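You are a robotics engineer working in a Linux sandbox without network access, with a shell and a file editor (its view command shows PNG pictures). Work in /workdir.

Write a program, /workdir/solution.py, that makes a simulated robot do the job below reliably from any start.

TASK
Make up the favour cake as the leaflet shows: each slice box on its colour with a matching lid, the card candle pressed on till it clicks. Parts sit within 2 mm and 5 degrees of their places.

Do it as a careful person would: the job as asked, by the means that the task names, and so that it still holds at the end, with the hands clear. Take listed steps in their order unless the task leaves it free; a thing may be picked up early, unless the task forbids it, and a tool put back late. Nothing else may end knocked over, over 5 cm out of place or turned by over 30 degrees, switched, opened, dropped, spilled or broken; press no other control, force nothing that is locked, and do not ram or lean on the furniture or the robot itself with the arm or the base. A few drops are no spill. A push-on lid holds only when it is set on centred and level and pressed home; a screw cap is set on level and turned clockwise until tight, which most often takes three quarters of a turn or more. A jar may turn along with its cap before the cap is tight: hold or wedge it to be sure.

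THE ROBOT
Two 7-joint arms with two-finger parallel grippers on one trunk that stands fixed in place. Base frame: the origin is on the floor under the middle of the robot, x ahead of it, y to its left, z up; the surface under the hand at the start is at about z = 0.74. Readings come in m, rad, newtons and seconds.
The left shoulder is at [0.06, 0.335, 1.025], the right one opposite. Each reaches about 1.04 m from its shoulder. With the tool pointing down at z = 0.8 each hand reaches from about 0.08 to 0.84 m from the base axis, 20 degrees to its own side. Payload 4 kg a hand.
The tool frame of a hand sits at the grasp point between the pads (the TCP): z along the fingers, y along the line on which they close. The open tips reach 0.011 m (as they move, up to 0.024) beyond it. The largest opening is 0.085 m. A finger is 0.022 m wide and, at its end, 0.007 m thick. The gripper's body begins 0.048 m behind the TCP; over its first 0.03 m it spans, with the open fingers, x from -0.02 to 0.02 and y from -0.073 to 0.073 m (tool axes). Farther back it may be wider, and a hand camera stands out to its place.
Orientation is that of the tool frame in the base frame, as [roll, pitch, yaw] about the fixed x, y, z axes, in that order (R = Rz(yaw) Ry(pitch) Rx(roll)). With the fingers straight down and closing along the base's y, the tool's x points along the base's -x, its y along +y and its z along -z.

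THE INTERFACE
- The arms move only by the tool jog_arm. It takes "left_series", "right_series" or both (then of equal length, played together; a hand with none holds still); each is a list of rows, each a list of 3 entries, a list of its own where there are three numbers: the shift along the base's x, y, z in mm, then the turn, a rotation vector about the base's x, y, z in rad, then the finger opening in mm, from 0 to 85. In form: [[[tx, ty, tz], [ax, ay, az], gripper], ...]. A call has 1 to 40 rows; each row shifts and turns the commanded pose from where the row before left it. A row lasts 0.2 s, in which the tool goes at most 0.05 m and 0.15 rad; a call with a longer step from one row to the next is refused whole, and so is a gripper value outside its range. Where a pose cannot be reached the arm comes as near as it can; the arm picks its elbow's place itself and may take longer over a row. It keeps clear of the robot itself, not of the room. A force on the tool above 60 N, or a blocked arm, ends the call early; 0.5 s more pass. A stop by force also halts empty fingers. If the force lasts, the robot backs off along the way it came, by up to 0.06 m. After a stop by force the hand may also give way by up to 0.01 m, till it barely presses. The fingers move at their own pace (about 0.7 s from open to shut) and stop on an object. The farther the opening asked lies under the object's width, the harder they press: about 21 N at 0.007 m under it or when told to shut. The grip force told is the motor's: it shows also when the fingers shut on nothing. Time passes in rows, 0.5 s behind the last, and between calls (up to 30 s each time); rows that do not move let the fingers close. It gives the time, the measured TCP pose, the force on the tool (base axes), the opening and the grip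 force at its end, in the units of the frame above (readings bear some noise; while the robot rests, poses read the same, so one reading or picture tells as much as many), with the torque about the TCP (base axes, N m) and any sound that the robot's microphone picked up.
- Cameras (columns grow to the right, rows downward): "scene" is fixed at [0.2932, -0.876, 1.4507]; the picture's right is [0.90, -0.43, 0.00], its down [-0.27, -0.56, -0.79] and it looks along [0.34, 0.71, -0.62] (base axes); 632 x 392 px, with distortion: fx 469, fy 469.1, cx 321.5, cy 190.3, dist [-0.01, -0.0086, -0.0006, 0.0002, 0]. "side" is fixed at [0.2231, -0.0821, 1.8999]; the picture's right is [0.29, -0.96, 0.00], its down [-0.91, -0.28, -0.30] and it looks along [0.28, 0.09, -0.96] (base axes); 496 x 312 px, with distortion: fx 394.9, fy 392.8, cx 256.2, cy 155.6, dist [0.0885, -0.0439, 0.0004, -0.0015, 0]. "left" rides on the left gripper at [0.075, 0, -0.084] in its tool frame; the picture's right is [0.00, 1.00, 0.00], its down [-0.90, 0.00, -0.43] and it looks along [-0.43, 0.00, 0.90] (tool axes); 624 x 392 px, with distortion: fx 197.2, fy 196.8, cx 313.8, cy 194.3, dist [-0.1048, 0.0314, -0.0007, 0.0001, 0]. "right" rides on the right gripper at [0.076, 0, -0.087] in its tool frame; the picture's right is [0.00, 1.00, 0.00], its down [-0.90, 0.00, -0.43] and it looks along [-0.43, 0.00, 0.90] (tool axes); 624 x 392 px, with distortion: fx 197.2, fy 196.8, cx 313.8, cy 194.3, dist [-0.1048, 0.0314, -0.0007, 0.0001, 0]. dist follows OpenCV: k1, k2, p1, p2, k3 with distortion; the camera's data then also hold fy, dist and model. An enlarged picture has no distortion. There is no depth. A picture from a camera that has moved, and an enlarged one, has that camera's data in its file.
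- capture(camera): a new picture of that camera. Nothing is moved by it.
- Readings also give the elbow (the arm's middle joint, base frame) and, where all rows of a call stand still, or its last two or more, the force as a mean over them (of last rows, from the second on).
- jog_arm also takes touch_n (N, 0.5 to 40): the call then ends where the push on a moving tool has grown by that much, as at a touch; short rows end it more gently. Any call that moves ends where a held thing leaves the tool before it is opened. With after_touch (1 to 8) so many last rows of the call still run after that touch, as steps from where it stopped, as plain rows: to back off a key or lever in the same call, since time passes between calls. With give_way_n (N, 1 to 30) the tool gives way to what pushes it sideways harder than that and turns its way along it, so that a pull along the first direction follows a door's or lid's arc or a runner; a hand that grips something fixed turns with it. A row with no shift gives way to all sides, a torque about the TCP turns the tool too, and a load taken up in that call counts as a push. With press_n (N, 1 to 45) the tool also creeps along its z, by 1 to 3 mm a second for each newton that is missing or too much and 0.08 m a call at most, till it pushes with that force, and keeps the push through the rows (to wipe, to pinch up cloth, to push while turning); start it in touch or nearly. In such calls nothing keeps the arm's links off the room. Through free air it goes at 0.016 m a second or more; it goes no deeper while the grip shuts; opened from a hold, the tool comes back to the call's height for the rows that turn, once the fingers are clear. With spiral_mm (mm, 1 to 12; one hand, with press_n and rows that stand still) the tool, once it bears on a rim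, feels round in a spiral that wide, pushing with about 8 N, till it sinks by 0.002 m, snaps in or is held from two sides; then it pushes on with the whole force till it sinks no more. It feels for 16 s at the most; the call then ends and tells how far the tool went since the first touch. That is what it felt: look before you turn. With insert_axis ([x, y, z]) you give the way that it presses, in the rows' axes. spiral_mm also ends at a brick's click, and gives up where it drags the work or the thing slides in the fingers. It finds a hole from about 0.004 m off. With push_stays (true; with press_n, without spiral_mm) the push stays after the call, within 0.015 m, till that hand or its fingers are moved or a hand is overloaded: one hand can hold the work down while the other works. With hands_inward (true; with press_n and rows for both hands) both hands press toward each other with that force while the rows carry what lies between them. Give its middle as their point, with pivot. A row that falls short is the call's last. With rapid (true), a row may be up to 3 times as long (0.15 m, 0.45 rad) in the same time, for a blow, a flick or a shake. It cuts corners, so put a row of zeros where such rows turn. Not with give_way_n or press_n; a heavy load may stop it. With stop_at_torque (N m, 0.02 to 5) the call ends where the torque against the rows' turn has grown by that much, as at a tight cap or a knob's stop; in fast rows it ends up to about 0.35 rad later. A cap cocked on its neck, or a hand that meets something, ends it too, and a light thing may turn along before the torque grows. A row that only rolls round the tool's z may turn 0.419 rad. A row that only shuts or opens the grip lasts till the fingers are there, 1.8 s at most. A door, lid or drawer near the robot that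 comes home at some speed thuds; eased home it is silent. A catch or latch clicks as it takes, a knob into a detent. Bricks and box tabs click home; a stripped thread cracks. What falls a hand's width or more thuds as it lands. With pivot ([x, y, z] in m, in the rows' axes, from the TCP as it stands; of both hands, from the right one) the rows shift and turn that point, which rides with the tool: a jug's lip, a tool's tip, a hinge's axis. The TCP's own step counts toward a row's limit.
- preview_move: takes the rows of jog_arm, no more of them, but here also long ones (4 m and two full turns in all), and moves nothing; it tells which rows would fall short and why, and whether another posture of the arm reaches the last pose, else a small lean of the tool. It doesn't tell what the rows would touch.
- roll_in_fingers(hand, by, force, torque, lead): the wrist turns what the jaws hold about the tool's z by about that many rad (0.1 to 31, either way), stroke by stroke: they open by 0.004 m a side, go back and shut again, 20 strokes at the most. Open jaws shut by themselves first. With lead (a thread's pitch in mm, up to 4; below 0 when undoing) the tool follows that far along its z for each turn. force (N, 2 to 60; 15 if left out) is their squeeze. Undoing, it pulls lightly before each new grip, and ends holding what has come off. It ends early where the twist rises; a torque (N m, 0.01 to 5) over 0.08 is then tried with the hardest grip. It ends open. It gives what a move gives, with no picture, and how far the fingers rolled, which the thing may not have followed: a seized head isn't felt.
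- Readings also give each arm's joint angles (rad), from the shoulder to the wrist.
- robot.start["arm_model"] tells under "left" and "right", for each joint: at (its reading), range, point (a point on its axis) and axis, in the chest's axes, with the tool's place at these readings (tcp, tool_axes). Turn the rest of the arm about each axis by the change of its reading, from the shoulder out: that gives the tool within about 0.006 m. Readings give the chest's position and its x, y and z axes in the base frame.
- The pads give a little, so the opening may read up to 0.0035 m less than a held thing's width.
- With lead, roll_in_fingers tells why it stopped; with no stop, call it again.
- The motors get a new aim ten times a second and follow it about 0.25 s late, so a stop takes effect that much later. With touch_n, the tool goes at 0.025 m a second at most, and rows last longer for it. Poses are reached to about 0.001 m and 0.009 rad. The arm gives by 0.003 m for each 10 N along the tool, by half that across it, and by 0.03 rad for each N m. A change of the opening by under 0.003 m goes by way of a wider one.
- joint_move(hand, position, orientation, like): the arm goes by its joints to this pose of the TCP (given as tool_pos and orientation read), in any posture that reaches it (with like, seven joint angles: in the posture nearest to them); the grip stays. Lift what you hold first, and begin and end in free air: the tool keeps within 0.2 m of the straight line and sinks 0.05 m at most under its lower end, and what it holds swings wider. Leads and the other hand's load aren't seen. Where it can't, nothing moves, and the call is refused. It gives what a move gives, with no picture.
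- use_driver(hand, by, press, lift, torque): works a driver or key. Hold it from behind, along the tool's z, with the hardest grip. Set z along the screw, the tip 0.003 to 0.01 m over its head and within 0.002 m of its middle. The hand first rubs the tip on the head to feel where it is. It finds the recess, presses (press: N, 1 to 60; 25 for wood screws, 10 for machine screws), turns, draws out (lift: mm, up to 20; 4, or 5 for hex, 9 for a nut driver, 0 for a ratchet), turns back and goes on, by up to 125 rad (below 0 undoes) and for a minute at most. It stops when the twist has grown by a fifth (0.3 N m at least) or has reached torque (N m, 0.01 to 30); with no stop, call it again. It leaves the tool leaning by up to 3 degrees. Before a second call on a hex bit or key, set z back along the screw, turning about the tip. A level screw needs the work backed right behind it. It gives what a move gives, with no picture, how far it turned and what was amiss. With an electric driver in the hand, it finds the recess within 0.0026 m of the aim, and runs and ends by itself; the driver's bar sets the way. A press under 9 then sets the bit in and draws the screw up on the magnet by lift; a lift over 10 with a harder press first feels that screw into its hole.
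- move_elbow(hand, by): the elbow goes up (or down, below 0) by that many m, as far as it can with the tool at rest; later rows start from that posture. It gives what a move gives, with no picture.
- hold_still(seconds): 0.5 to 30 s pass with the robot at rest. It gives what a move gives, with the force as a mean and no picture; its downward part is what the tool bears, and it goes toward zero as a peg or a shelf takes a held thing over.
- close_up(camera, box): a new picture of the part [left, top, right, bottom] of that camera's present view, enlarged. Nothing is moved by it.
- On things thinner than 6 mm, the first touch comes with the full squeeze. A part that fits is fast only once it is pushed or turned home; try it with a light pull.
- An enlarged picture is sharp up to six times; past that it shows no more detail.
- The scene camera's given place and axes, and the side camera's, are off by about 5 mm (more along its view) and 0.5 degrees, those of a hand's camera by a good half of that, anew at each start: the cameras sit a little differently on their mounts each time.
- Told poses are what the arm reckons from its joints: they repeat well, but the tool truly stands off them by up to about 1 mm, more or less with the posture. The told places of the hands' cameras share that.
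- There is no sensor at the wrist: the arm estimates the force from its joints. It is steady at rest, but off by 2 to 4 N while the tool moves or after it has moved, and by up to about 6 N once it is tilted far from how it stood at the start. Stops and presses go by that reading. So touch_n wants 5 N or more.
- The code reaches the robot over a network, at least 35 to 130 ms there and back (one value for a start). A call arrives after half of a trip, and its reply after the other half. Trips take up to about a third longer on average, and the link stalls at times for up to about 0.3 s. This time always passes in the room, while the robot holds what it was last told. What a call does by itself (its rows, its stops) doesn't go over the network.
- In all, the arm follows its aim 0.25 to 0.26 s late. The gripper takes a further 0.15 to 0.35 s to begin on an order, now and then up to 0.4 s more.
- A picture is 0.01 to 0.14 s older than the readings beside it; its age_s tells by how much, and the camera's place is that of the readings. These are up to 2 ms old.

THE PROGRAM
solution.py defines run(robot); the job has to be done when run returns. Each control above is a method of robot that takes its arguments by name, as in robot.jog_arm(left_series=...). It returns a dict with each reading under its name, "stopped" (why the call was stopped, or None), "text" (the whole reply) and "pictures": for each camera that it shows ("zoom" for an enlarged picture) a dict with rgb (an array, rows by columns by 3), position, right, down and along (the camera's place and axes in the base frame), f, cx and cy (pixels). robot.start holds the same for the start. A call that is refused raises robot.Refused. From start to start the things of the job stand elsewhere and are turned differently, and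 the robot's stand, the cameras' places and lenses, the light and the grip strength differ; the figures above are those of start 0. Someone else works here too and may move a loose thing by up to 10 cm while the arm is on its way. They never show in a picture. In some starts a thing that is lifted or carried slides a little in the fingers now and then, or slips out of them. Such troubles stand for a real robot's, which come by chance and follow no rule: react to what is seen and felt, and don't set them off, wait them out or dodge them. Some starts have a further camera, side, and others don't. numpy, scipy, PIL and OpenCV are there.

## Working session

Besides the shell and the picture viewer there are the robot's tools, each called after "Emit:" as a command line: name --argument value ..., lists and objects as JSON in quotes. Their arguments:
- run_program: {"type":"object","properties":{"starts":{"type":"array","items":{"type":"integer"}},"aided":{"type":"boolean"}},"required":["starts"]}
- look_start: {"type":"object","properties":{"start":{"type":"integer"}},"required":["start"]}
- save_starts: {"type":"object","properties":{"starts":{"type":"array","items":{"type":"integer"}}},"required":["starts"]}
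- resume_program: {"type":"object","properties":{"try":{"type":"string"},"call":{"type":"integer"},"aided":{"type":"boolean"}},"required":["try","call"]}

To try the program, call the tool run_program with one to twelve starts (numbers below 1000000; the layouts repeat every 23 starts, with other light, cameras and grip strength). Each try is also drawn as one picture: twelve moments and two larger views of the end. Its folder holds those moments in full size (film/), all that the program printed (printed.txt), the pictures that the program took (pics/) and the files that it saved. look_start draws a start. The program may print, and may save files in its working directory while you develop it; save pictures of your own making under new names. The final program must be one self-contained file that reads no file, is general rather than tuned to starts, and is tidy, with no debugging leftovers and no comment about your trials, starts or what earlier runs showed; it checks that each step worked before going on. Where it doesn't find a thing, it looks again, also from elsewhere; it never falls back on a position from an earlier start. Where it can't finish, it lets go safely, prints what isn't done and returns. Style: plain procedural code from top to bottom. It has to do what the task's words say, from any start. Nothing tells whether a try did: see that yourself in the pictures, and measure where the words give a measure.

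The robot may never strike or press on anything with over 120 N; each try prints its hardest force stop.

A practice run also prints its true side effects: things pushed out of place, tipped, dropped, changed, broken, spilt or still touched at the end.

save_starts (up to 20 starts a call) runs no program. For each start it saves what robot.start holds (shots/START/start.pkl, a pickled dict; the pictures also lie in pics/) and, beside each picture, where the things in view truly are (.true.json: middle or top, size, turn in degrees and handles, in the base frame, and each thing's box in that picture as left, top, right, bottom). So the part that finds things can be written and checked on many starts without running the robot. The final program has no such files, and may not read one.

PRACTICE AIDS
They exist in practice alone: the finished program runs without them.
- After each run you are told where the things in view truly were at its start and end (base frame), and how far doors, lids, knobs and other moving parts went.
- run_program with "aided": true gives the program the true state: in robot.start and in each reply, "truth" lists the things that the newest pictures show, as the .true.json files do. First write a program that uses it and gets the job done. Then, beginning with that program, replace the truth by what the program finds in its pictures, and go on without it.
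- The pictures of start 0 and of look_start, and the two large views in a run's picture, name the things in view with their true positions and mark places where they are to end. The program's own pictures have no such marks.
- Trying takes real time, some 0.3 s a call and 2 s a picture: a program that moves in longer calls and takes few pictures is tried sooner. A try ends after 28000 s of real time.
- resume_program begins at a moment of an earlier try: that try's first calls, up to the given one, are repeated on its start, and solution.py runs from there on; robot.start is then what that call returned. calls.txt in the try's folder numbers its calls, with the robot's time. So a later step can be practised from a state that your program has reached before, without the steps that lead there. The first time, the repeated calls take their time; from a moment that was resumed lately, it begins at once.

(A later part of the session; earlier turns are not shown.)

```bash
cd /workdir; wc -l dev/p?.py solution.py; cut -c1-400 runs/007_start0/log.txt
```

```text
   201 dev/p1.py
   315 dev/p2.py
   350 dev/p3.py
   337 dev/p4.py
  1261 solution.py
  2464 total
[1 5s]   . jog_arm left 21  [379.7, 559.5, 1039.6] F [1.0, -0.7, -1.0] w 0.0852 0.0 q [1.632, 0.007, 1.288, 1.497] 
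[2 10s]   . jog_arm right 21  [379.6, -561.3, 1040.9] F [-1.5, 0.8, -2.2] w 0.0852 0.0 q [1.602, 0.311, 1.342, 1.189] 
[3 13s]   . jog_arm right 14  [580.0, -128.6, 1029.6] F [-0.9, -0.2, -2.9] w 0.0852 0.1 q [1.009, 0.648, 1.62, 1.204] 
[4 15s]   . move_elbow right 0 {'by': 0.04480064793643669} [579.8, -129.3, 1029.5] F [-0.9, -0.2, -0.9] w 0.0852 0.1 q [1.019, 0.408, 1.538, 1.342] 
[6 15s]   fit#0 board 1 ([613.0, -18.4, 741.0], [0.0, -0.1, 0.3]) share 0.90 moved 1.5
[7 24s]   . jog_arm right 25  [595.0, 66.8, 1028.6] F [-0.7, -0.2, -1.4] w 0.0852 0.1 q [0.038, -1.199, 2.016, -1.129] !! ['right hand out of reach, approached as far as the arm can: row 20 (row 20: joint 4, 6 at its end (1 is at the shoulder); short by 0.007 m and 0.07 rad)']
[8 25s]   . jog_arm right 7  [594.3, 70.5, 1027.7] F [-0.9, 0.5, -1.1] w 0.0852 0.0 q [0.038, -1.197, 2.011, -1.185] !! ['right hand out of reach, approached as far as the arm can: row 2 (row 2: joint 4, 6 at its end (1 is at the shoulder); short by 0.009 m and 0.105 rad)']
[9 26s]   . jog_arm right 6  [593.9, 73.9, 1028.1] F [-0.7, 1.0, -0.9] w 0.0852 0.0 q [0.037, -1.265, 2.007, -1.251] !! ['right hand out of reach, approached as far as the arm can: row 2 (row 2: joint 4, 6 at its end (1 is at the shoulder); short by 0.011 m and 0.122 rad)']
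[10 27s]   . jog_arm right 6  [594.0, 76.8, 1026.7] F [-0.9, -0.4, -1.3] w 0.0852 0.0 q [0.038, -1.264, 2.002, -1.304] !! ['right hand out of reach, approached as far as the arm can: row 2 (row 2: joint 4 at its end (1 is at the shoulder); short by 0.01 m and 0.105 rad)']
[10 27s] PRINT solution.py", line 1186, in run
    survey(world)
    ~~~~~~^^^^^^^
  File "solution.py", line 1230, in f
    t=_time.time(); r=o(*a,**k); t=_time.time()-t
                      ~^^^^^^^^
  File "solution.py", line 1139, in survey
    find_board(world, hand)
    ~~~~~~~~~~^^^^^^^^^^^^^
  File "solution.py", line 795, in find_board
    view = overview(world, hand, x, y, roll)
  File "solution.py", line 774, in overview
    travel(world, hand, pose_of(hand, stance), 85)
    ~~~~~~^^^^^^^^^^^^^^^^^^^^^^^^^^^^^^^^^^^^^^^^
  File "solution.py", line 693, in travel
    raise RuntimeError("the %s hand did not get where it was sent" % hand)
RuntimeError: the right hand did not get where it was sent
```

```bash
cd /workdir && cat dev/build.sh && wc -l dev/*.py && cat dev/p1.py
```

```text
#!/bin/bash
cd /workdir; cat dev/p1.py dev/p2.py dev/p3.py dev/p4.py > dev/main.py; cp dev/main.py solution.py
[ "$1" = final ] || cat dev/debug.py >> solution.py
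python3 -c "exec(open('dev/main.py').read())"
    58 dev/debug.py
    75 dev/geo.py
    39 dev/geo2.py
    20 dev/geo3.py
    36 dev/geo4.py
    31 dev/kin.py
    28 dev/lib0.py
    45 dev/lib1.py
  1203 dev/main.py
    19 dev/mont.py
   201 dev/p1.py
   315 dev/p2.py
   350 dev/p3.py
   337 dev/p4.py
    46 dev/t1.py
    15 dev/tile.py
  2818 total
"""Make up the favour cake: six slice boxes, their six lids, then the candle.

Things are located by fitting the edges of their known shapes to enlarged
pictures of the hand cameras. A part and its place are measured in one and the
same picture before the part goes in, and again after it has been let go.
Lengths are in mm, angles in rad, and a pose is a 4 x 4 matrix.
"""
import cv2
import numpy as np
from numpy.linalg import inv, norm
from scipy.optimize import least_squares
from scipy.spatial import ConvexHull
from scipy.spatial.transform import Rotation

TABLE = 740.0
UP = np.array([0.0, 0.0, 1.0])
SIXTH = np.pi / 3

SIDE = {"left": 1, "right": -1}
SHOULDER = {hand: np.array([60.0, 330.0 * side, 1025.0]) for hand, side in SIDE.items()}
UPPER_ARM, FOREARM, WRIST_TO_TCP, TCP_TO_TIP = 421.0, 314.3, 309.5, 24.0

HUES = {"pink": (350, 28), "yellow": (47, 22), "teal": (172, 24)}  # middle, half width (deg)
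HELD_WIDTH = {"box": 2.4, "lid": 14.0, "candle": 22.0}
PLUG, PLATE, KNOB_X = 7.5, 11.7, 6.9  # a lid: top of its plug and plate, place of its knob
CANDLE_BANDS = 20.0 + 12.0 * np.arange(5)


# ---------------------------------------------------------------- poses

def frame(position=(0, 0, 0), turn=(0, 0, 0)):
    pose = np.eye(4)
    pose[:3, :3] = Rotation.from_rotvec(turn).as_matrix()
    pose[:3, 3] = position
    return pose


def frame_from_axes(position, y, z):
    pose = frame(position)
    z = unit(z)
    x = unit(np.cross(y, z))
    pose[:3, :3] = np.column_stack([x, np.cross(z, x), z])
    return pose


def unit(vector):
    return np.asarray(vector) / norm(vector, axis=-1, keepdims=True)


def moved(pose, points):
    return np.asarray(points) @ pose[:3, :3].T + pose[:3, 3]


def raised(pose, height):
    return frame(UP * height) @ pose


def about(pivot, step):
    """The motion that shifts by step[:3] and turns by step[3:] about the pivot."""
    return frame(pivot + step[:3], step[3:]) @ frame(-pivot)


def step_between(start, end):
    turn = Rotation.from_matrix(end[:3, :3] @ start[:3, :3].T).as_rotvec()
    return np.r_[end[:3, 3] - start[:3, 3], turn]


def yaw_of(pose):
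    return np.arctan2(pose[1, 0], pose[0, 0])


def on_table(x, y, yaw):
    return frame((x, y, TABLE), UP * yaw)


# ---------------------------------------------------------------- shapes

def wedge(inset):
    """Outline of a slice about its middle; x runs from the blunt tip to the back."""
    x = np.array([-29 + inset, 29 - inset, 29 - inset, -29 + inset])
    return np.column_stack([x, (x + 40.5 - 2 * inset) * np.tan(SIXTH / 2) * [-1, -1, 1, 1]])


def polygon(radius, corners):
    angles = (np.arange(corners) + 0.5) * 2 * np.pi / corners
    return radius * np.column_stack([np.cos(angles), np.sin(angles)])


def hexagon(apothem):
    return polygon(apothem / np.cos(SIXTH / 2), 6)


def rectangle(x0, x1, y0, y1):
    return np.array([(x0, y0), (x1, y0), (x1, y1), (x0, y1)], float)


def at_height(outline, z):
    return np.column_stack([outline, np.full(len(outline), float(z))])


def solid(*corner_sets):
    """A convex body, with its corners and its face planes."""
    corners = np.vstack(corner_sets)
    hull = ConvexHull(corners)
    return {"corners": corners[hull.vertices], "planes": np.unique(hull.equations.round(5), axis=0)}


def prism(outline, low, high):
    return solid(at_height(outline, low), at_height(outline, high))


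def walls(outer, inner, low, high):
    return [prism(np.vstack([outer[[i - 1, i]], inner[[i - 1, i]]]), low, high)
            for i in range(len(outer))]


def loops(outline, *heights):
    return [at_height(outline[[i - 1, i]], z) for z in heights for i in range(len(outline))]


def skin(solids, spacing=9.0):
    """Points spread over the surfaces of the solids, with all their corners."""
    points = []
    for body in solids:
        for triangle in body["corners"][ConvexHull(body["corners"]).simplices]:
            n = int(norm(triangle - np.roll(triangle, 1, 0), axis=1).max() / spacing) + 1
            mix = [(i, j, n - i - j) for i in range(n + 1) for j in range(n + 1 - i)]
            points.append(np.array(mix) @ triangle / n)
    points = np.vstack(points)
    keep = np.unique(np.round(points / spacing), axis=0, return_index=True)[1]
    return np.vstack([points[keep]] + [body["corners"] for body in solids])


def shape(solids, lines=(), spacing=3.0, column=None):
    """A thing's bodies, and its edges as rows of point and direction.

    column (x, radius, low, high) is an upright cylinder: its outline depends on the view.
    """
    edges = []
    for a, b in lines:
        count = max(1, int(norm(b - a) / spacing))
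        edges += [np.r_[a + (b - a) * (i + 0.5) / count, unit(b - a)] for i in range(count)]
    return {"solids": solids, "hull": solid(*[body["corners"] for body in solids]),
            "skin": skin(solids), "edges": np.array(edges), "column": column}


def box_shape():
    outer, inner = wedge(0), wedge(HELD_WIDTH["box"])
    uprights = [np.array([(x, y, 0), (x, y, 45)]) for x, y in outer]
    stripes = [at_height([(29, -36), (29, 36)], z) for z in (16, 20, 30, 34)]
    lines = loops(outer, 0, 45) + loops(inner, 0, 45) + uprights + stripes
    return shape(walls(outer, inner, 0, 45), lines)


def lid_shape():
    plug, plate, knob = wedge(2.9), wedge(0), polygon(7, 12) + (KNOB_X, 0)
    solids = [prism(plug, 0, PLUG), prism(plate, PLUG, PLATE), prism(knob, PLATE, 28)]
    return shape(solids, loops(plate, PLUG, PLATE) + loops(plug, 0), 2.0, (KNOB_X, 7, 14, 24))


def candle_shape():
    rings = loops(polygon(11.05, 32), 0, *CANDLE_BANDS, *(CANDLE_BANDS + 5))
    return shape([prism(polygon(11.1, 24), 0, 85), prism(polygon(4, 6), 85, 105)],
                 rings + loops(polygon(10.6, 32), 84.7), column=(0, 11, 2, 82))


def board_shape():
    outer, inner, hub = hexagon(79.5), hexagon(75.5), hexagon(15.5)
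    solids = [prism(polygon(104, 24), 0, 6), prism(hub, 6, 16), prism(polygon(4, 8), 16, 28)]
    lines = loops(outer, 6, 20) + loops(inner, 6, 20) + loops(hub, 16)
    for k in range(6):
        rib = moved(frame(turn=UP * (k + 0.5) * SIXTH), at_height(rectangle(18, 86, -1.5, 1.5), 0))
        patch = moved(frame(turn=UP * k * SIXTH), at_height(wedge(4) + (45.5, 0), 0))
        solids.append(prism(rib[:, :2], 6, 16))
        lines += loops(rib[:, :2], 6, 16)[1::2] + loops(patch[:, :2], 6.3)
    return shape(solids + walls(outer, inner, 6, 20), lines, 4.0)


def finger_solids(opening):
    """Pads, fingers and links in the tool frame, at this opening."""
    half, knuckle = opening / 2, 65 + opening / 9
    tip = TCP_TO_TIP - 57.2 + np.sqrt(57.2 ** 2 - (half - 5) ** 2)
    sections = [[(11, half, half + 7, tip), (11, half, half + 7, tip - 38)],
                [(8, half, half + 13, tip - 7), (8, half, half + 16, tip - 38)],
                [(14, half, half + 33, tip - 38), (14, 45, knuckle, tip - 86)],
                [(14, 0, knuckle, tip - 86), (20, 0, knuckle, -95)],
                [(20, half, half + 15, tip - 39), (20, 0, 28, -75)]]
    return [solid(*[at_height(rectangle(-x, x, side * y0, side * y1), z) for x, y0, y1, z in ends])
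            for ends in sections for side in (-1, 1)]


SHAPES = {
    "box": box_shape(), "lid": lid_shape(), "candle": candle_shape(), "board": board_shape(),
    "block": shape([prism(polygon(32, 12), 0, 8), prism(polygon(4, 8), 8, 20)]),
    "leaflet": shape([solid(at_height(rectangle(0, 193, -210, 210), 0),
                            at_height(rectangle(135, 193, -210, 210), 265))]),
}
HAND_BODY = skin([prism(polygon(47, 12), -350, -72), prism(rectangle(-60, 106, -26, 26), -125, -72),
                  prism(rectangle(0, 88, -50, 50), -170, -120)], 14.0)
```

```bash
cd /workdir && cat dev/p2.py
```

```text
# ---------------------------------------------------------------- pictures

def camera_pose(picture):
    return frame_from_axes(np.array(picture["position"]) * 1000, picture["down"], picture["along"])


def lens_matrix(picture):
    return np.array([(picture["f"], 0, picture["cx"]),
                     (0, picture.get("fy", picture["f"]), picture["cy"]), (0, 0, 1)])


def make_view(picture, mount_error, grey):
    """A picture without distortion or colour cast, with its corrected camera pose."""
    lens, rgb = lens_matrix(picture), np.ascontiguousarray(picture["rgb"], np.uint8)
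    if picture.get("dist") is not None:
        rgb = cv2.undistort(rgb, lens, np.array(picture["dist"], float))
    rgb = rgb.astype(np.float32)
    smooth = cv2.GaussianBlur(np.sqrt(rgb + 8), (0, 0), 0.8)
    slopes = [cv2.Scharr(smooth, cv2.CV_32F, dx, 1 - dx, scale=1 / 32) for dx in (1, 0)]
    return {"rgb": rgb / np.float32(grey), "slopes": slopes, "lens": lens,
            "pose": camera_pose(picture) @ mount_error, "fingers": []}


def project(view, points):
    seen = moved(inv(view["pose"]), points) @ view["lens"].T
    return seen[..., :2] / np.maximum(seen[..., 2:], 1e-3)


def onto_plane(view, pixels, z):
    """Where the rays through these pixels come down to the height z."""
    pixels = np.asarray(pixels, float)
    rays = np.concatenate([pixels, np.ones_like(pixels[..., :1])], -1)
    rays = rays @ (view["pose"][:3, :3] @ inv(view["lens"])).T
    eye = view["pose"][:3, 3]
    return eye + rays * (z - eye[2]) / np.minimum(rays[..., 2:], -1e-3)


def in_picture(view, pixels, border=3):
    size = np.array(view["rgb"].shape[1::-1])
    return ((pixels >= border) & (pixels <= size - 1 - border)).all(-1)


def sample(image, pixels):
    """Interpolated values of an image at an array of pixels."""
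    flat = pixels.reshape(-1, 2).astype(np.float32)
    grid = np.pad(flat, ((0, -len(flat) % 1024), (0, 0))).reshape(-1, 1024, 2)
    values = cv2.remap(image.astype(np.float32), grid, None, cv2.INTER_LINEAR)
    values = values.reshape((-1,) + image.shape[2:])[:len(flat)]
    return values.reshape(pixels.shape[:-1] + image.shape[2:])


def placed(solids, pose, margin):
    """Face planes in the base frame of solids at this pose, grown by the margin."""
    return [body["planes"] @ inv(pose) - (0, 0, 0, margin) for body in solids]


def bodies(things, margin):
    return [planes for thing in things
            for planes in placed(SHAPES[thing["kind"]]["solids"], thing["pose"], margin)]


def hidden(view, points, blockers):
    """Which points lie behind the fingers or behind any of the blockers."""
    covered = np.zeros(len(points), bool)
    for planes in blockers + view["fingers"]:
        here = points @ planes[:, :3].T + planes[:, 3]
        eye = planes @ view["pose"][:, 3]
        crossing = here / (here - eye + 1e-9)
        enter = np.where(here > 0, np.where(eye > 0, 2, crossing), 0).max(1)
        leave = np.where((here <= 0) & (eye > 0), crossing, 1).min(1)
        covered |= enter < leave
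    return covered


def colour_masks(view):
    blurred = cv2.GaussianBlur(view["rgb"], (0, 0), 0.7)
    hue, saturation, value = cv2.split(cv2.cvtColor(blurred, cv2.COLOR_RGB2HSV))
    vivid = (saturation > 0.2) & (saturation * value > 12)
    return {name: vivid & (abs((hue - middle + 180) % 360 - 180) < width)
            for name, (middle, width) in HUES.items()}


def table_grey(view):
    """The colour cast of a camera, from the grey table under it."""
    x, y = np.mgrid[380:800:6, -350:350:6]
    points = at_height(np.column_stack([x.ravel(), y.ravel()]), TABLE)
    pixels = project(view, points)
    colours = sample(view["rgb"], pixels[in_picture(view, pixels) & ~hidden(view, points, [])]) + 1
    return np.median(colours / colours.mean(1, keepdims=True), axis=0)


# ---------------------------------------------------------------- fitting shapes to edges

def visible_edges(view, things, others):
    """Points and directions, in the base frame, of the edges that the camera can see."""
    points, directions = [], []
    for thing in things:
        edges, column = SHAPES[thing["kind"]]["edges"], SHAPES[thing["kind"]]["column"]
        if column:
            x, radius, low, high = column
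            eye = moved(inv(thing["pose"]), view["pose"][:3, 3]) - (x, 0, 0)
            flank = np.arccos(min(1.0, radius / norm(eye[:2])))
            sides = [(x + radius * np.cos(angle), radius * np.sin(angle), z, 0, 0, 1)
                     for angle in np.arctan2(eye[1], eye[0]) + np.array([-flank, flank])
                     for z in np.arange(low, high, 2.0)]
            edges = np.vstack([edges, sides])
        points.append(moved(thing["pose"], edges[:, :3]))
        directions.append(edges[:, 3:] @ thing["pose"][:3, :3].T)
    points, directions = np.vstack(points), np.vstack(directions)
    end_on = abs((unit(points - view["pose"][:3, 3]) * directions).sum(1)) > 0.95
    covered = hidden(view, points, bodies(things, -0.05) + bodies(others, 1.0))
    seen = np.flatnonzero(in_picture(view, project(view, points)) & ~end_on & ~covered)
    seen = seen[::len(seen) // 700 + 1]
    return points[seen], directions[seen]


def nearby_edges(view, pixels, normals, reach):
    """Offsets and weights of the picture's strongest edges along each normal."""
    along = normals[:, ::-1] * (1, -1)
    offsets = np.arange(-reach, reach + 1)
    grid = (pixels[:, None, None] + offsets[:, None, None] * normals[:, None, None]
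            + np.arange(-3, 4, 1.5)[:, None] * along[:, None, None])
    slopes = np.stack([sample(image, grid).mean(2) for image in view["slopes"]], -1)
    across = norm(np.einsum("nkcd,nd->nkc", slopes, normals), axis=2)
    askew = norm(np.einsum("nkcd,nd->nkc", slopes, along), axis=2)[:, 1:-1]
    grain = max(np.median(norm(view["slopes"][0][::4, ::4], axis=2)), 0.015)
    before, peak, after = across[:, :-2], across[:, 1:-1], across[:, 2:]
    is_edge = (peak > before) & (peak >= after) & (askew < 0.5 * peak) & (peak > 1.5 * grain)
    weights = is_edge * peak ** 2 / (peak ** 2 + (2.5 * grain) ** 2)
    places = offsets[1:-1] + 0.5 * (after - before) / np.maximum(2 * peak - before - after, 1e-6)
    best = np.argsort(-weights, axis=1)[:, :3 + reach // 10]
    return np.take_along_axis(places * is_edge, best, 1), np.take_along_axis(weights, best, 1)


def climb(steps, jacobian, places, weights, prior, spread, widths):
    """Improve many pose steps at once, each toward the edges nearest to it; give the best."""
    products = (jacobian[:, :, None] * jacobian[:, None, :]).reshape(len(jacobian), 36)
    rows = np.arange(len(jacobian))
    for width in widths:
        misses = (steps @ jacobian.T)[:, :, None] - places
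        support = weights / (1 + (misses / width) ** 2) ** 2
        nearest, support = places[rows, support.argmax(2)], support.max(2)
        trust = support / (2 * width) ** 2
        normal = (trust @ products).reshape(-1, 6, 6) + np.diag(spread ** -2.0)
        pull = (trust * nearest) @ jacobian + prior / spread ** 2
        steps = np.linalg.solve(normal, pull[:, :, None])[:, :, 0]
    merit = support.mean(1) - 0.003 * (((steps - prior) / spread) ** 2).sum(1)
    return steps[merit.argmax()]


def fit(view, things, others, spread, pivot=None):
    """Fit things, as one rigid body, to the picture.

    spread is the expected error of their pose: three shifts and three turns about the pivot.
    Returns the motion to where they are seen, and the share of their edges found there.
    """
    spread = np.array(spread, float)
    pivot = things[0]["pose"][:3, 3] if pivot is None else pivot
    random = np.random.default_rng(0)
    total = np.zeros(6)
    for scale, count in ((1.0, 240), (0.25, 60), (0.0, 1)):
        motion = about(pivot, total)
        trial = [dict(thing, pose=motion @ thing["pose"]) for thing in things]
        points, directions = visible_edges(view, trial, others)
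        if len(points) < 30:
            return np.eye(4), 0.0
        pixels = project(view, points)
        normals = unit(project(view, points + 0.1 * directions) - pixels)[:, ::-1] * (1, -1)
        nudged = [project(view, moved(about(pivot + total[:3], step), points))
                  for step in 1e-4 * np.eye(6)]
        jacobian = ((np.array(nudged) - pixels) * normals).sum(2).T / 1e-4
        swing = scale * np.median(norm(jacobian * spread, axis=1))
        places, weights = nearby_edges(view, pixels, normals, int(min(3 * swing, 90)) + 5)
        steps = random.normal(size=(count, 6)) * spread * scale * np.linspace(0, 1.6, count)[:, None]
        widths = np.r_[np.geomspace(max(swing / 2, 1.5), 1.5, 7), 1.5, 1.5]
        step = climb(steps, jacobian, places, weights, -total, spread, widths)
        total += step
    found = weights * (abs((jacobian @ step)[:, None] - places) < 1.3)
    return about(pivot, total), found.max(1).mean()


# ---------------------------------------------------------------- finding things

def guess_board(view):
    """The middle of the board, from its golden rim, and its turn, from the coloured patches."""
    x, y = np.mgrid[200:1000:2, -500:500:2]
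    pixels = project(view, np.stack([x, y, np.full(x.shape, TABLE + 6)], -1))
    maps = {name: sample(mask, pixels) for name, mask in colour_masks(view).items()}
    patches = maps["pink"] + maps["teal"]
    radius = 2 * np.hypot(*np.mgrid[-62:63, -62:63])
    rim, beyond, inside = [np.float32((radius > a) & (radius < b))
                           for a, b in ((88, 103), (107, 122), (25, 70))]
    merit = cv2.filter2D(maps["yellow"], -1, rim / rim.sum() - beyond / beyond.sum())
    merit += np.minimum(cv2.filter2D(patches, -1, inside / inside.sum()), 0.25)
    best = np.unravel_index(merit.argmax(), merit.shape)
    spokes = (x - x[best]) + 1j * (y - y[best])
    rosette = patches * (abs(spokes) > 30) * (abs(spokes) < 68) * np.exp(6j * np.angle(spokes))
    return on_table(x[best], y[best], np.angle(rosette.sum()) / 6) if merit[best] > 0.5 else None


def patch_colours(view, board):
    """The colour of each of the board's six pockets."""
    masks = colour_masks(view)
    spots = at_height(np.vstack([wedge(inset) for inset in (9, 12, 15, 18)]) + (45.5, 0), 6)
    pockets = [project(view, moved(board @ frame(turn=UP * k * SIXTH), spots)) for k in range(6)]
    return [max(masks, key=lambda name: sample(masks[name], pixels).sum()) for pixels in pockets]


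def find_leaflet(views):
    """The pose of the leaflet's foot: a pale sloping sheet against a darker room."""
    width, height = np.linspace(-200, 200, 21), np.linspace(20, 280, 12)
    outline = np.vstack([np.column_stack([0 * width, width])]
                        + [np.column_stack([height, 0 * height + y]) for y in (-210, 210)])
    inward = np.repeat([(1, 0), (0, 1), (0, -1)], [21, 12, 12], axis=0)
    sheet = np.array([unit((135.0, 0, 265.0)), (0, 1, 0)])
    best = np.array([860.0, 0.0, 0.0])
    for span, grid, band in (((170, 300, 0.3), (35, 41, 11), 12), ((12, 18, 0.06), (9, 9, 9), 5)):
        axes = [middle + np.linspace(-s, s, n) for middle, s, n in zip(best, span, grid)]
        shifts = np.stack(np.meshgrid(axes[0], axes[1], [0], indexing="ij"), -1).reshape(-1, 3)
        probes = np.stack([outline + band * inward, outline - band * inward]) @ sheet
        merit = np.zeros((len(shifts), len(axes[2])))
        for view in views:
            paper = cv2.morphologyEx(view["rgb"].min(2), cv2.MORPH_CLOSE, np.ones((3, 3)))
            paleness = np.log(np.maximum(paper, 0.8 * np.median(paper) + 1))
            for k, yaw in enumerate(axes[2]):
                pixels = project(view, moved(on_table(0, 0, yaw), probes) + shifts[:, None, None])
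                pale = sample(paleness, pixels)
                contrast = np.clip(pale[:, 0] - pale[:, 1], -0.4, 0.4) / 0.4
                merit[:, k] += (contrast * in_picture(view, pixels).all(1)).mean(1) / len(views)
        place, k = np.unravel_index(merit.argmax(), merit.shape)
        best = np.r_[shifts[place, :2], axes[2][k]]
    return on_table(*best) if merit.max() > 0.3 else None


def strange_blobs(view, known):
    """Coloured blobs of about a part's size that no known thing accounts for."""
    blockers = [planes for thing in known for planes in placed(
        [SHAPES[thing["kind"]]["hull"]], thing["pose"], 10 if thing["kind"] == "leaflet" else 4)]
    blobs = []
    for colour, mask in colour_masks(view).items():
        behind = hidden(view, onto_plane(view, np.column_stack([columns, rows]), TABLE), blockers)
        mask[rows[behind], columns[behind]] = False
        mask = cv2.morphologyEx(np.uint8(mask), cv2.MORPH_CLOSE, np.ones((5, 5), np.uint8))
        for contour in cv2.findContours(mask, cv2.RETR_EXTERNAL, cv2.CHAIN_APPROX_SIMPLE)[0]:
            outline = cv2.convexHull(contour)[:, 0].astype(float)
            flat = np.float32(onto_plane(view, outline, TABLE + 20)[:, :2])
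            (x, y), sides, _ = cv2.minAreaRect(flat)
            if 14 < min(sides) and 25 < max(sides) < 190 and 200 < x < 1060 and abs(y) < 680:
                blobs.append({"colour": colour, "outline": outline,
                              "middle": np.array([x, y, TABLE + 20])})
    return blobs


def resting_poses(kind):
    """The ways in which a part can lie on the table, its middle over the origin."""
    hull = SHAPES[kind]["hull"]
    middle = np.array({"box": (5, 0, 22), "lid": (7, 0, 8), "candle": (0, 0, 42)}[kind])
    poses = []
    for plane in hull["planes"]:
        foot = middle - plane[:3] * (plane[:3] @ middle + plane[3])
        if (hull["planes"] @ np.r_[foot, 1]).max() < 0.01:
            pose = frame(turn=Rotation.align_vectors([-UP], [plane[:3]])[0].as_rotvec())
            poses.append(pose @ frame(-foot))
    return poses


def guess_from_outline(view, blob, kind, rest):
    """Misfit and pose of the turn of a resting part whose outline is most like the blob's."""
    compass = polygon(1, 48)
    extent = (blob["outline"] @ compass.T).max(0)
    poses = np.array([on_table(*blob["middle"][:2], yaw) @ rest
                      for yaw in np.arange(0, 2 * np.pi, 0.07)])
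    corners = SHAPES[kind]["hull"]["corners"]
    for _ in range(4):
        points = corners @ poses[:, :3, :3].transpose(0, 2, 1) + poses[:, None, :3, 3]
        misfit = extent - (project(view, points) @ compass.T).max(1)
        middles = points.mean(1)
        wanted = project(view, middles) + misfit @ compass / 24
        poses[:, :3, 3] += onto_plane(view, wanted, middles[0, 2]) - middles
    misfit = abs(misfit).mean(1) / (extent + np.roll(extent, 24)).mean()
    return misfit.min(), poses[misfit.argmin()]


def guess_standing_candle(view, near):
    """Where five red bands stand over one another, at the height of the peg block."""
    red = colour_masks(view)["pink"]
    x, y = np.mgrid[-110:110:1.5, -110:110:1.5]
    feet = at_height(np.column_stack([x.ravel(), y.ravel()]) + near[:2], TABLE + 8)
    front = unit((view["pose"][:3, 3] - feet) * (1, 1, 0))
    heights = np.r_[CANDLE_BANDS + 2.5, CANDLE_BANDS - 3.5, 77]
    merit = 0
    for angle in (-0.7, 0, 0.7):
        surface = feet + 11 * moved(frame(turn=UP * angle), front)
        redness = sample(red, project(view, surface[:, None] + heights[:, None] * UP))
        merit = merit + (redness[:, :5].mean(1) - redness[:, 5:].mean(1)) / 3
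    return frame(feet[merit.argmax()]) if merit.max() > 0.5 else None


def recognise(view, blob, known):
    """The part that a blob shows, or None."""
    ranked = sorted(((*guess_from_outline(view, blob, kind, rest), kind)
                     for kind in ("box", "lid") for rest in resting_poses(kind)),
                    key=lambda guess: guess[0])
    best, best_share = None, 0.6
    for misfit, pose, kind in ranked[:5]:
        if misfit < min(0.06, 2 * ranked[0][0] + 0.005):
            part = {"kind": kind, "colour": blob["colour"], "pose": pose}
            motion, share = fit(view, [part], known, (2, 2, 1.5, 0.01, 0.01, 0.05))
            share += 0.04 * (pose[2, 2] > 0.9) - 3 * misfit
            if share > best_share:
                best, best_share = dict(part, pose=motion @ pose), share
    return best
```

```bash
cd /workdir && cat dev/p3.py
```

```text
# ---------------------------------------------------------------- reach and clearance

def tool_pose(reading, hand):
    turn = Rotation.from_euler("xyz", reading[hand + "_orientation"]).as_rotvec()
    return frame(np.array(reading[hand + "_tool_pos"]) * 1000, turn)


def arm_line(hand, poses):
    """Length and direction of the line from shoulder to wrist, and the way up from it."""
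    line = poses[..., :3, 3] - WRIST_TO_TCP * poses[..., :3, 2] - SHOULDER[hand]
    way = unit(line)
    return norm(line, axis=-1), way, unit(UP - way * way[..., 2:])


def strain(hand, poses):
    """How near to its limits the arm is at these poses, elbow up; over 100 is out of reach."""
    length, way, upward = arm_line(hand, poses)
    bend = np.arccos(np.clip((length ** 2 + FOREARM ** 2 - UPPER_ARM ** 2)
                             / (2 * length * FOREARM), -1, 1))[..., None]
    forearm = np.einsum("...i,...ij->...j", way * np.cos(bend) - upward * np.sin(bend),
                        poses[..., :3, :3])
    pitch = np.arccos(np.clip(forearm[..., 2], -1, 1))
    roll = abs(np.arctan2(forearm[..., 1], forearm[..., 0]))
    excess = np.maximum([(length - 690) / 33, (360 - length) / 80, (roll - 1.9) / 0.7,
                         (pitch - 1.55) / 0.35, (0.55 - pitch) / 0.3], 0)
    return (excess ** 2).sum(0) + 100 * (excess.max(0) > 1)


def hand_skin(opening):
    return np.vstack([skin(finger_solids(opening)), HAND_BODY])


def clearance(points, things):
    """The least room between the points and the table or the things."""
    room = points[:, 2].min() - TABLE
    for thing in things:
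        form = SHAPES[thing["kind"]]
        local, corners = moved(inv(thing["pose"]), points), form["hull"]["corners"]
        local = local[((local > corners.min(0) - 40) & (local < corners.max(0) + 40)).all(1)]
        doubt = {"leaflet": 12, "candle": 3}.get(thing["kind"], 0)
        for body in form["solids"] if len(local) else []:
            planes = body["planes"]
            room = min(room, (local @ planes[:, :3].T + planes[:, 3]).max(1).min() - doubt)
    return room


def besides(world, *excluded):
    return [thing for thing in world["things"] if not any(thing is other for other in excluded)]


# ---------------------------------------------------------------- moving

def stance_of(hand, pose):
    """A pose as wrist x and y, TCP height, lean and roll: a line between two stays in reach."""
    wrist = pose[:3, 3] - WRIST_TO_TCP * pose[:3, 2]
    outward = (wrist - SHOULDER[hand]) * (1, 1, 0)
    roll = np.arctan2(outward @ pose[:3, 1], outward @ pose[:3, 0])
    return np.r_[wrist[:2], pose[2, 3], pose[:2, 2], roll]


def pose_of(hand, stance):
    z = np.r_[stance[3:5], -np.sqrt(1 - stance[3:5] @ stance[3:5])]
    across = unit(np.cross(z, np.r_[stance[:2] - SHOULDER[hand][:2], 0]))
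    y = np.cos(stance[5]) * across + np.sin(stance[5]) * np.cross(across, z)
    return frame_from_axes(np.r_[stance[:2] + WRIST_TO_TCP * z[:2], stance[2]], y, z)


def stance_now(world, hand):
    stance = stance_of(hand, world["tool"][hand])
    last_joint = -SIDE[hand] * world["reading"][hand + "_joint angles"][6]
    stance[5] += 2 * np.pi * round((last_joint - stance[5]) / (2 * np.pi))
    return stance


def sweep(hand, start, end, pace):
    """Poses, one for each row, that ease from one stance to another."""
    coarse = [pose_of(hand, stance) for stance in np.linspace(start, end, 9)]
    steps = np.array([step_between(a, b) for a, b in zip(coarse, coarse[1:])])
    rows = 8 * max(norm(steps[:, :3], axis=1).max() / pace, norm(steps[:, 3:], axis=1).max() / 0.135)
    shares = np.cumsum(np.r_[0.5, np.ones(int(rows)), 0.5, 0.15])
    return [pose_of(hand, start + (end - start) * t) for t in shares / shares[-1] if rows > 0.02]


def note(world, reading):
    world["reading"] = reading
    world["tool"] = {hand: tool_pose(reading, hand) for hand in SIDE}
    return reading


def play(world, hand, poses, **options):
    """Run through poses, one a row. Returns whether nothing stopped the hand on its way."""
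    previous = [world["tool"][hand]] + poses[:-1]
    steps = [step_between(a, b) for a, b in zip(previous, poses)]
    rows = [[step[:3].tolist(), step[3:].tolist(), world["opening"][hand]] for step in steps]
    for first in range(0, len(rows), 40):
        series = {hand + "_series": rows[first:first + 40]}
        reading = note(world, world["robot"].jog_arm(**series, **options))
        if reading["stopped"] or hand + " hand out of reach" in reading["text"]:
            return False
    return True


def straight(world, hand, goal, pace=25.0, **options):
    start = world["tool"][hand]
    step = step_between(start, goal)
    rows = int(max(norm(step[:3]) / pace, norm(step[3:]) / 0.1)) + 1
    poses = [about(start[:3, 3], step * (i + 1) / rows) @ start for i in range(rows)]
    return play(world, hand, poses + poses[-1:], **options)


def settle(world, hand, goal, points, tolerance):
    """Nudge the hand till these points of the tool frame lie, sideways, where they should."""
    for _ in range(6):
        miss = (moved(goal, points) - moved(world["tool"][hand], points)) * (1, 1, 0.3)
        if norm(miss, axis=1).max() < tolerance:
            return
        straight(world, hand, goal)


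def set_opening(world, hand, opening):
    world["opening"][hand] = opening
    play(world, hand, [world["tool"][hand]])


def width_of(world, hand):
    return world["reading"][hand + "_width"] * 1000


def lift_elbow(world, hand):
    """Bring a sagging elbow back up, to the posture that reach is planned for."""
    _, way, upward = arm_line(hand, world["tool"][hand])
    elbow = np.array(world["reading"][hand + "_elbow"]) * 1000 - SHOULDER[hand]
    elbow -= way * (way @ elbow)
    rise = norm(elbow) * upward[2] - elbow[2]
    if unit(elbow) @ upward < np.cos(0.45) and rise > 5:
        note(world, world["robot"].move_elbow(hand=hand, by=float(np.clip(rise, 10, 250)) / 1000))


def plan_route(world, hand, goal, points):
    """Up, across and down to the goal, clear of everything known and of anything box-high."""
    start, end = stance_now(world, hand), stance_of(hand, goal)
    things = besides(world, world["held"])
    pace = 30.0 if world["held"] else 45.0

    def room(poses):
        return min([clearance(moved(pose, points), things) for pose in poses], default=np.inf)

    least = min(8.0, room([world["tool"][hand], goal]) - 1)
    for height in min(start[2], end[2]) + np.r_[0:120:15, 120:300:30]:
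        first, last = [np.r_[s[:2], max(s[2], height), s[3:]] for s in (start, end)]
        drawn_in = [np.r_[min(s[0], 480.0), s[1:3], 0, 0, s[5]] for s in (first, last)]
        for stops in [[first, last]] + [[first, *drawn_in, last]] * int(height > TABLE + 200):
            across = [pose for a, b in zip(stops, stops[1:]) for pose in sweep(hand, a, b, pace)]
            low = min([moved(pose, points)[:, 2].min() for pose in across], default=np.inf)
            up, down = sweep(hand, start, first, pace), sweep(hand, last, end, pace)
            if low > TABLE + 54 and room(across) > 12 and room(up + down) > least:
                return up + across + down + [goal]
    raise RuntimeError("no free way for the %s hand" % hand)


def travel(world, hand, goal, opening=None):
    """Take the hand, with what it holds, through free air to the goal."""
    if world["active"] not in (None, hand):
        park(world, world["active"])
    world["active"] = hand
    if opening is not None:
        world["opening"][hand] = opening
    points = hand_skin(max(width_of(world, hand), world["opening"][hand]))
    if world["held"]:
        points = np.vstack([points, moved(world["in_hand"], SHAPES[world["held"]["kind"]]["skin"])])
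    for _ in range(4):
        arrived = play(world, hand, plan_route(world, hand, goal, points))
        check_held(world, hand)
        lift_elbow(world, hand)
        if arrived:
            return
    raise RuntimeError("the %s hand did not get where it was sent" % hand)


def park(world, hand):
    roll = np.clip(stance_now(world, hand)[5], -1.5, 1.5)
    travel(world, hand, pose_of(hand, np.array([380, 560 * SIDE[hand], TABLE + 300, 0, 0, roll])))
    world["active"] = None


def check_held(world, hand):
    """Keep track of the held part, and notice when it has left the fingers."""
    part = world["held"]
    if part:
        part["pose"] = world["tool"][hand] @ world["in_hand"]
        if width_of(world, hand) < 0.4 * HELD_WIDTH[part["kind"]]:
            forget(world, part)
            raise RuntimeError("the %s slipped out of the fingers" % name_of(part))


def forget(world, part):
    world.update(things=besides(world, part), held=None, last_seen=part["pose"][:3, 3])


def name_of(part):
    return "candle" if part["kind"] == "candle" else "%s %s" % (part["colour"], part["kind"])


# ---------------------------------------------------------------- looking

def look(world, hand, points=None):
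    """A view from the hand's camera, enlarged round these points if there are any."""
    camera = world["cameras"][hand]
    if points is None:
        picture = world["robot"].capture(camera=hand)["pictures"][hand]
    else:
        seen = moved(inv(world["tool"][hand] @ camera["mount"] @ camera["error"]), points)
        slopes = np.clip(seen / np.maximum(seen[:, 2:], 1.0), -1.7, 1.7)
        pixels = cv2.projectPoints(slopes, np.zeros(3), np.zeros(3), camera["lens"], camera["dist"])[0]
        low = np.clip(pixels.min((0, 1)), 0, camera["size"] - 40)
        high = np.clip(pixels.max((0, 1)), low + 40, camera["size"])
        box = [int(value) for value in (*low, *high)]
        picture = world["robot"].close_up(camera=hand, box=box)["pictures"]["zoom"]
    world["tool"][hand] = camera_pose(picture) @ inv(camera["mount"])
    view = make_view(picture, camera["error"], camera["grey"])
    view["fingers"] = placed(finger_solids(width_of(world, hand)), world["tool"][hand], 1.0)
    return view


def around(middle, radius):
    """Points that frame what lies on the table within this radius."""
    ring = polygon(radius, 12) + middle[:2]
    return np.vstack([at_height(ring, TABLE), at_height(ring, TABLE + 30)])


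def corners_of(things, margin=0.0):
    corners = np.vstack([moved(thing["pose"], SHAPES[thing["kind"]]["hull"]["corners"])
                         for thing in things])
    return np.vstack([corners + margin * way for way in np.vstack([np.eye(3), -np.eye(3)])])


def go_to_see(world, hand, point, distance, roll=None, sight=(-0.3, 0.0, 1.0)):
    """Bring the empty hand to where its camera has the point along this line of sight."""
    outward = unit((point - SHOULDER[hand])[:2])
    roll = stance_now(world, hand)[5] if roll is None else roll
    target = world["cameras"][hand]["mount"][:3, 3] + distance * unit(sight)
    options = []
    for lean in np.arange(0, 0.55, 0.06):
        for turn in np.arange(-2.4, 2.5, 0.3):
            pose = pose_of(hand, np.r_[point, lean * outward, turn])
            pose[:3, 3] += point - moved(pose, target)
            options.append((strain(hand, pose) + 3 * lean + abs(turn - roll), pose))
    points = hand_skin(85)
    for cost, pose in sorted(options, key=lambda option: option[0]):
        if cost < 100 and clearance(moved(pose, points), world["things"]) > 20:
            return travel(world, hand, pose, 85)
    raise RuntimeError("the %s hand has no view of %s" % (hand, point.round()))


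def overview(world, hand, x, y, roll):
    """A wide view from high up; y and roll count toward the hand's own side."""
    stance = np.array([x, y * SIDE[hand], TABLE + 290, 0, 0, roll * SIDE[hand]])
    travel(world, hand, pose_of(hand, stance), 85)
    return look(world, hand)


def cake(world):
    return [world["board"]] + [thing for thing in world["things"] if thing.get("seat")]


def refit(world, view, things, spread, least=0.5, pivot=None):
    """Move things to where this view shows them. Returns whether it does show them."""
    motion, share = fit(view, things, besides(world, *things), spread, pivot)
    if share > least:
        for thing in things:
            thing["pose"] = motion @ thing["pose"]
    return share > least


def find_board(world, hand):
    """Find the board, and the leaflet that the hands must keep clear of."""
    views = []
    for x, y, roll in ((580, 130, -1.6), (600, -100, 1.6), (500, 0, 0.0), (640, 220, -1.6)):
        view = overview(world, hand, x, y, roll)
        views.append(view)
        board = {"kind": "board", "pose": guess_board(view)}
        if world["board"] is None and board["pose"] is not None:
            close = look(world, hand, corners_of([board], 15))
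            if refit(world, close, [board], (5, 5, 7, 0.01, 0.01, 0.06), 0.6):
                colours = patch_colours(close, board["pose"])
                if sorted(colours) == sorted(2 * list(HUES)):
                    world.update(board=board, colours=colours, things=[board])
        leaflet = find_leaflet(views) if world["board"] and len(views) > 1 else None
        if leaflet is not None:
            return world["things"].append({"kind": "leaflet", "pose": leaflet})
    if world["board"] is None:
        raise RuntimeError("the cake board was not found")


def calibrate(world, hand):
    """Measure how the camera really sits on the hand, from views of the board all round."""
    board, camera = world["board"], world["cameras"][hand]
    sightings = []
    way = np.copysign(1, stance_now(world, hand)[5])
    for roll, aside, distance in ((2.3, 0.3, 290), (0.8, -0.3, 270), (-0.8, 0.3, 270), (-2.3, -0.3, 290)):
        go_to_see(world, hand, board["pose"][:3, 3], distance, way * roll, (-0.3, aside, 1))
        view = look(world, hand, corners_of([board], 5))
        if not refit(world, view, [board], (5, 5, 7, 0.012, 0.012, 0.03), 0.6):
            raise RuntimeError("the board is not where it was")
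        sightings.append((world["tool"][hand] @ camera["mount"], inv(view["pose"]) @ board["pose"]))

    def misfit(values):
        error, level = frame(values[:3], values[3:6]), on_table(*values[6:])
        steps = [step_between(level, told @ error @ seen) for told, seen in sightings]
        return np.r_[np.ravel(steps / np.repeat([0.4, 0.002], 3)),
                     values[:6] / (3, 3, 7, 0.006, 0.006, 0.006)]

    start = np.r_[np.zeros(6), board["pose"][:2, 3], yaw_of(board["pose"])]
    result = least_squares(misfit, start, x_scale="jac")
    if abs(result.fun).max() > 6:
        raise RuntimeError("the views of the board do not agree")
    camera.update(error=frame(result.x[:3], result.x[3:6]), calibrated=True)
    board["pose"] = on_table(*result.x[6:])


def count(world, kind, colour=None):
    return sum(thing["kind"] == kind and colour in (None, thing.get("colour"))
               for thing in world["things"])


def scan(world, hand, view):
    """Enlarge each unexplained blob of a wide view, and record the parts that they show."""
    tried = []
    for _ in range(14):
        blobs = [blob for blob in strange_blobs(view, world["things"])
                 if norm((blob["middle"] - view["pose"][:3, 3])[:2]) < 470
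                 and all(norm(blob["middle"] - middle) > 25 for middle in tried)
                 and (count(world, "box", blob["colour"]) + count(world, "lid", blob["colour"]) < 4
                      or not count(world, "candle"))]
        if not blobs:
            return
        middle = min((blob["middle"] for blob in blobs), key=lambda p: norm(p - view["pose"][:3, 3]))
        tried.append(middle)
        close = look(world, hand, np.vstack([around(middle, 65), middle + 70 * UP]))
        candle = {"kind": "candle", "colour": None}
        candle["pose"] = None if count(world, "candle") else guess_standing_candle(close, middle)
        if candle["pose"] is not None and refit(world, close, [candle], (2, 2, 1, 0.01, 0.01, 0.01), 0.6):
            block = {"kind": "block", "pose": raised(candle["pose"], -8)}
            world["things"] += [candle, block]
        for blob in strange_blobs(close, world["things"]):
            if norm(blob["middle"] - middle) < 45:
                part = recognise(close, blob, world["things"])
                world["things"] += [part] if part else []
```

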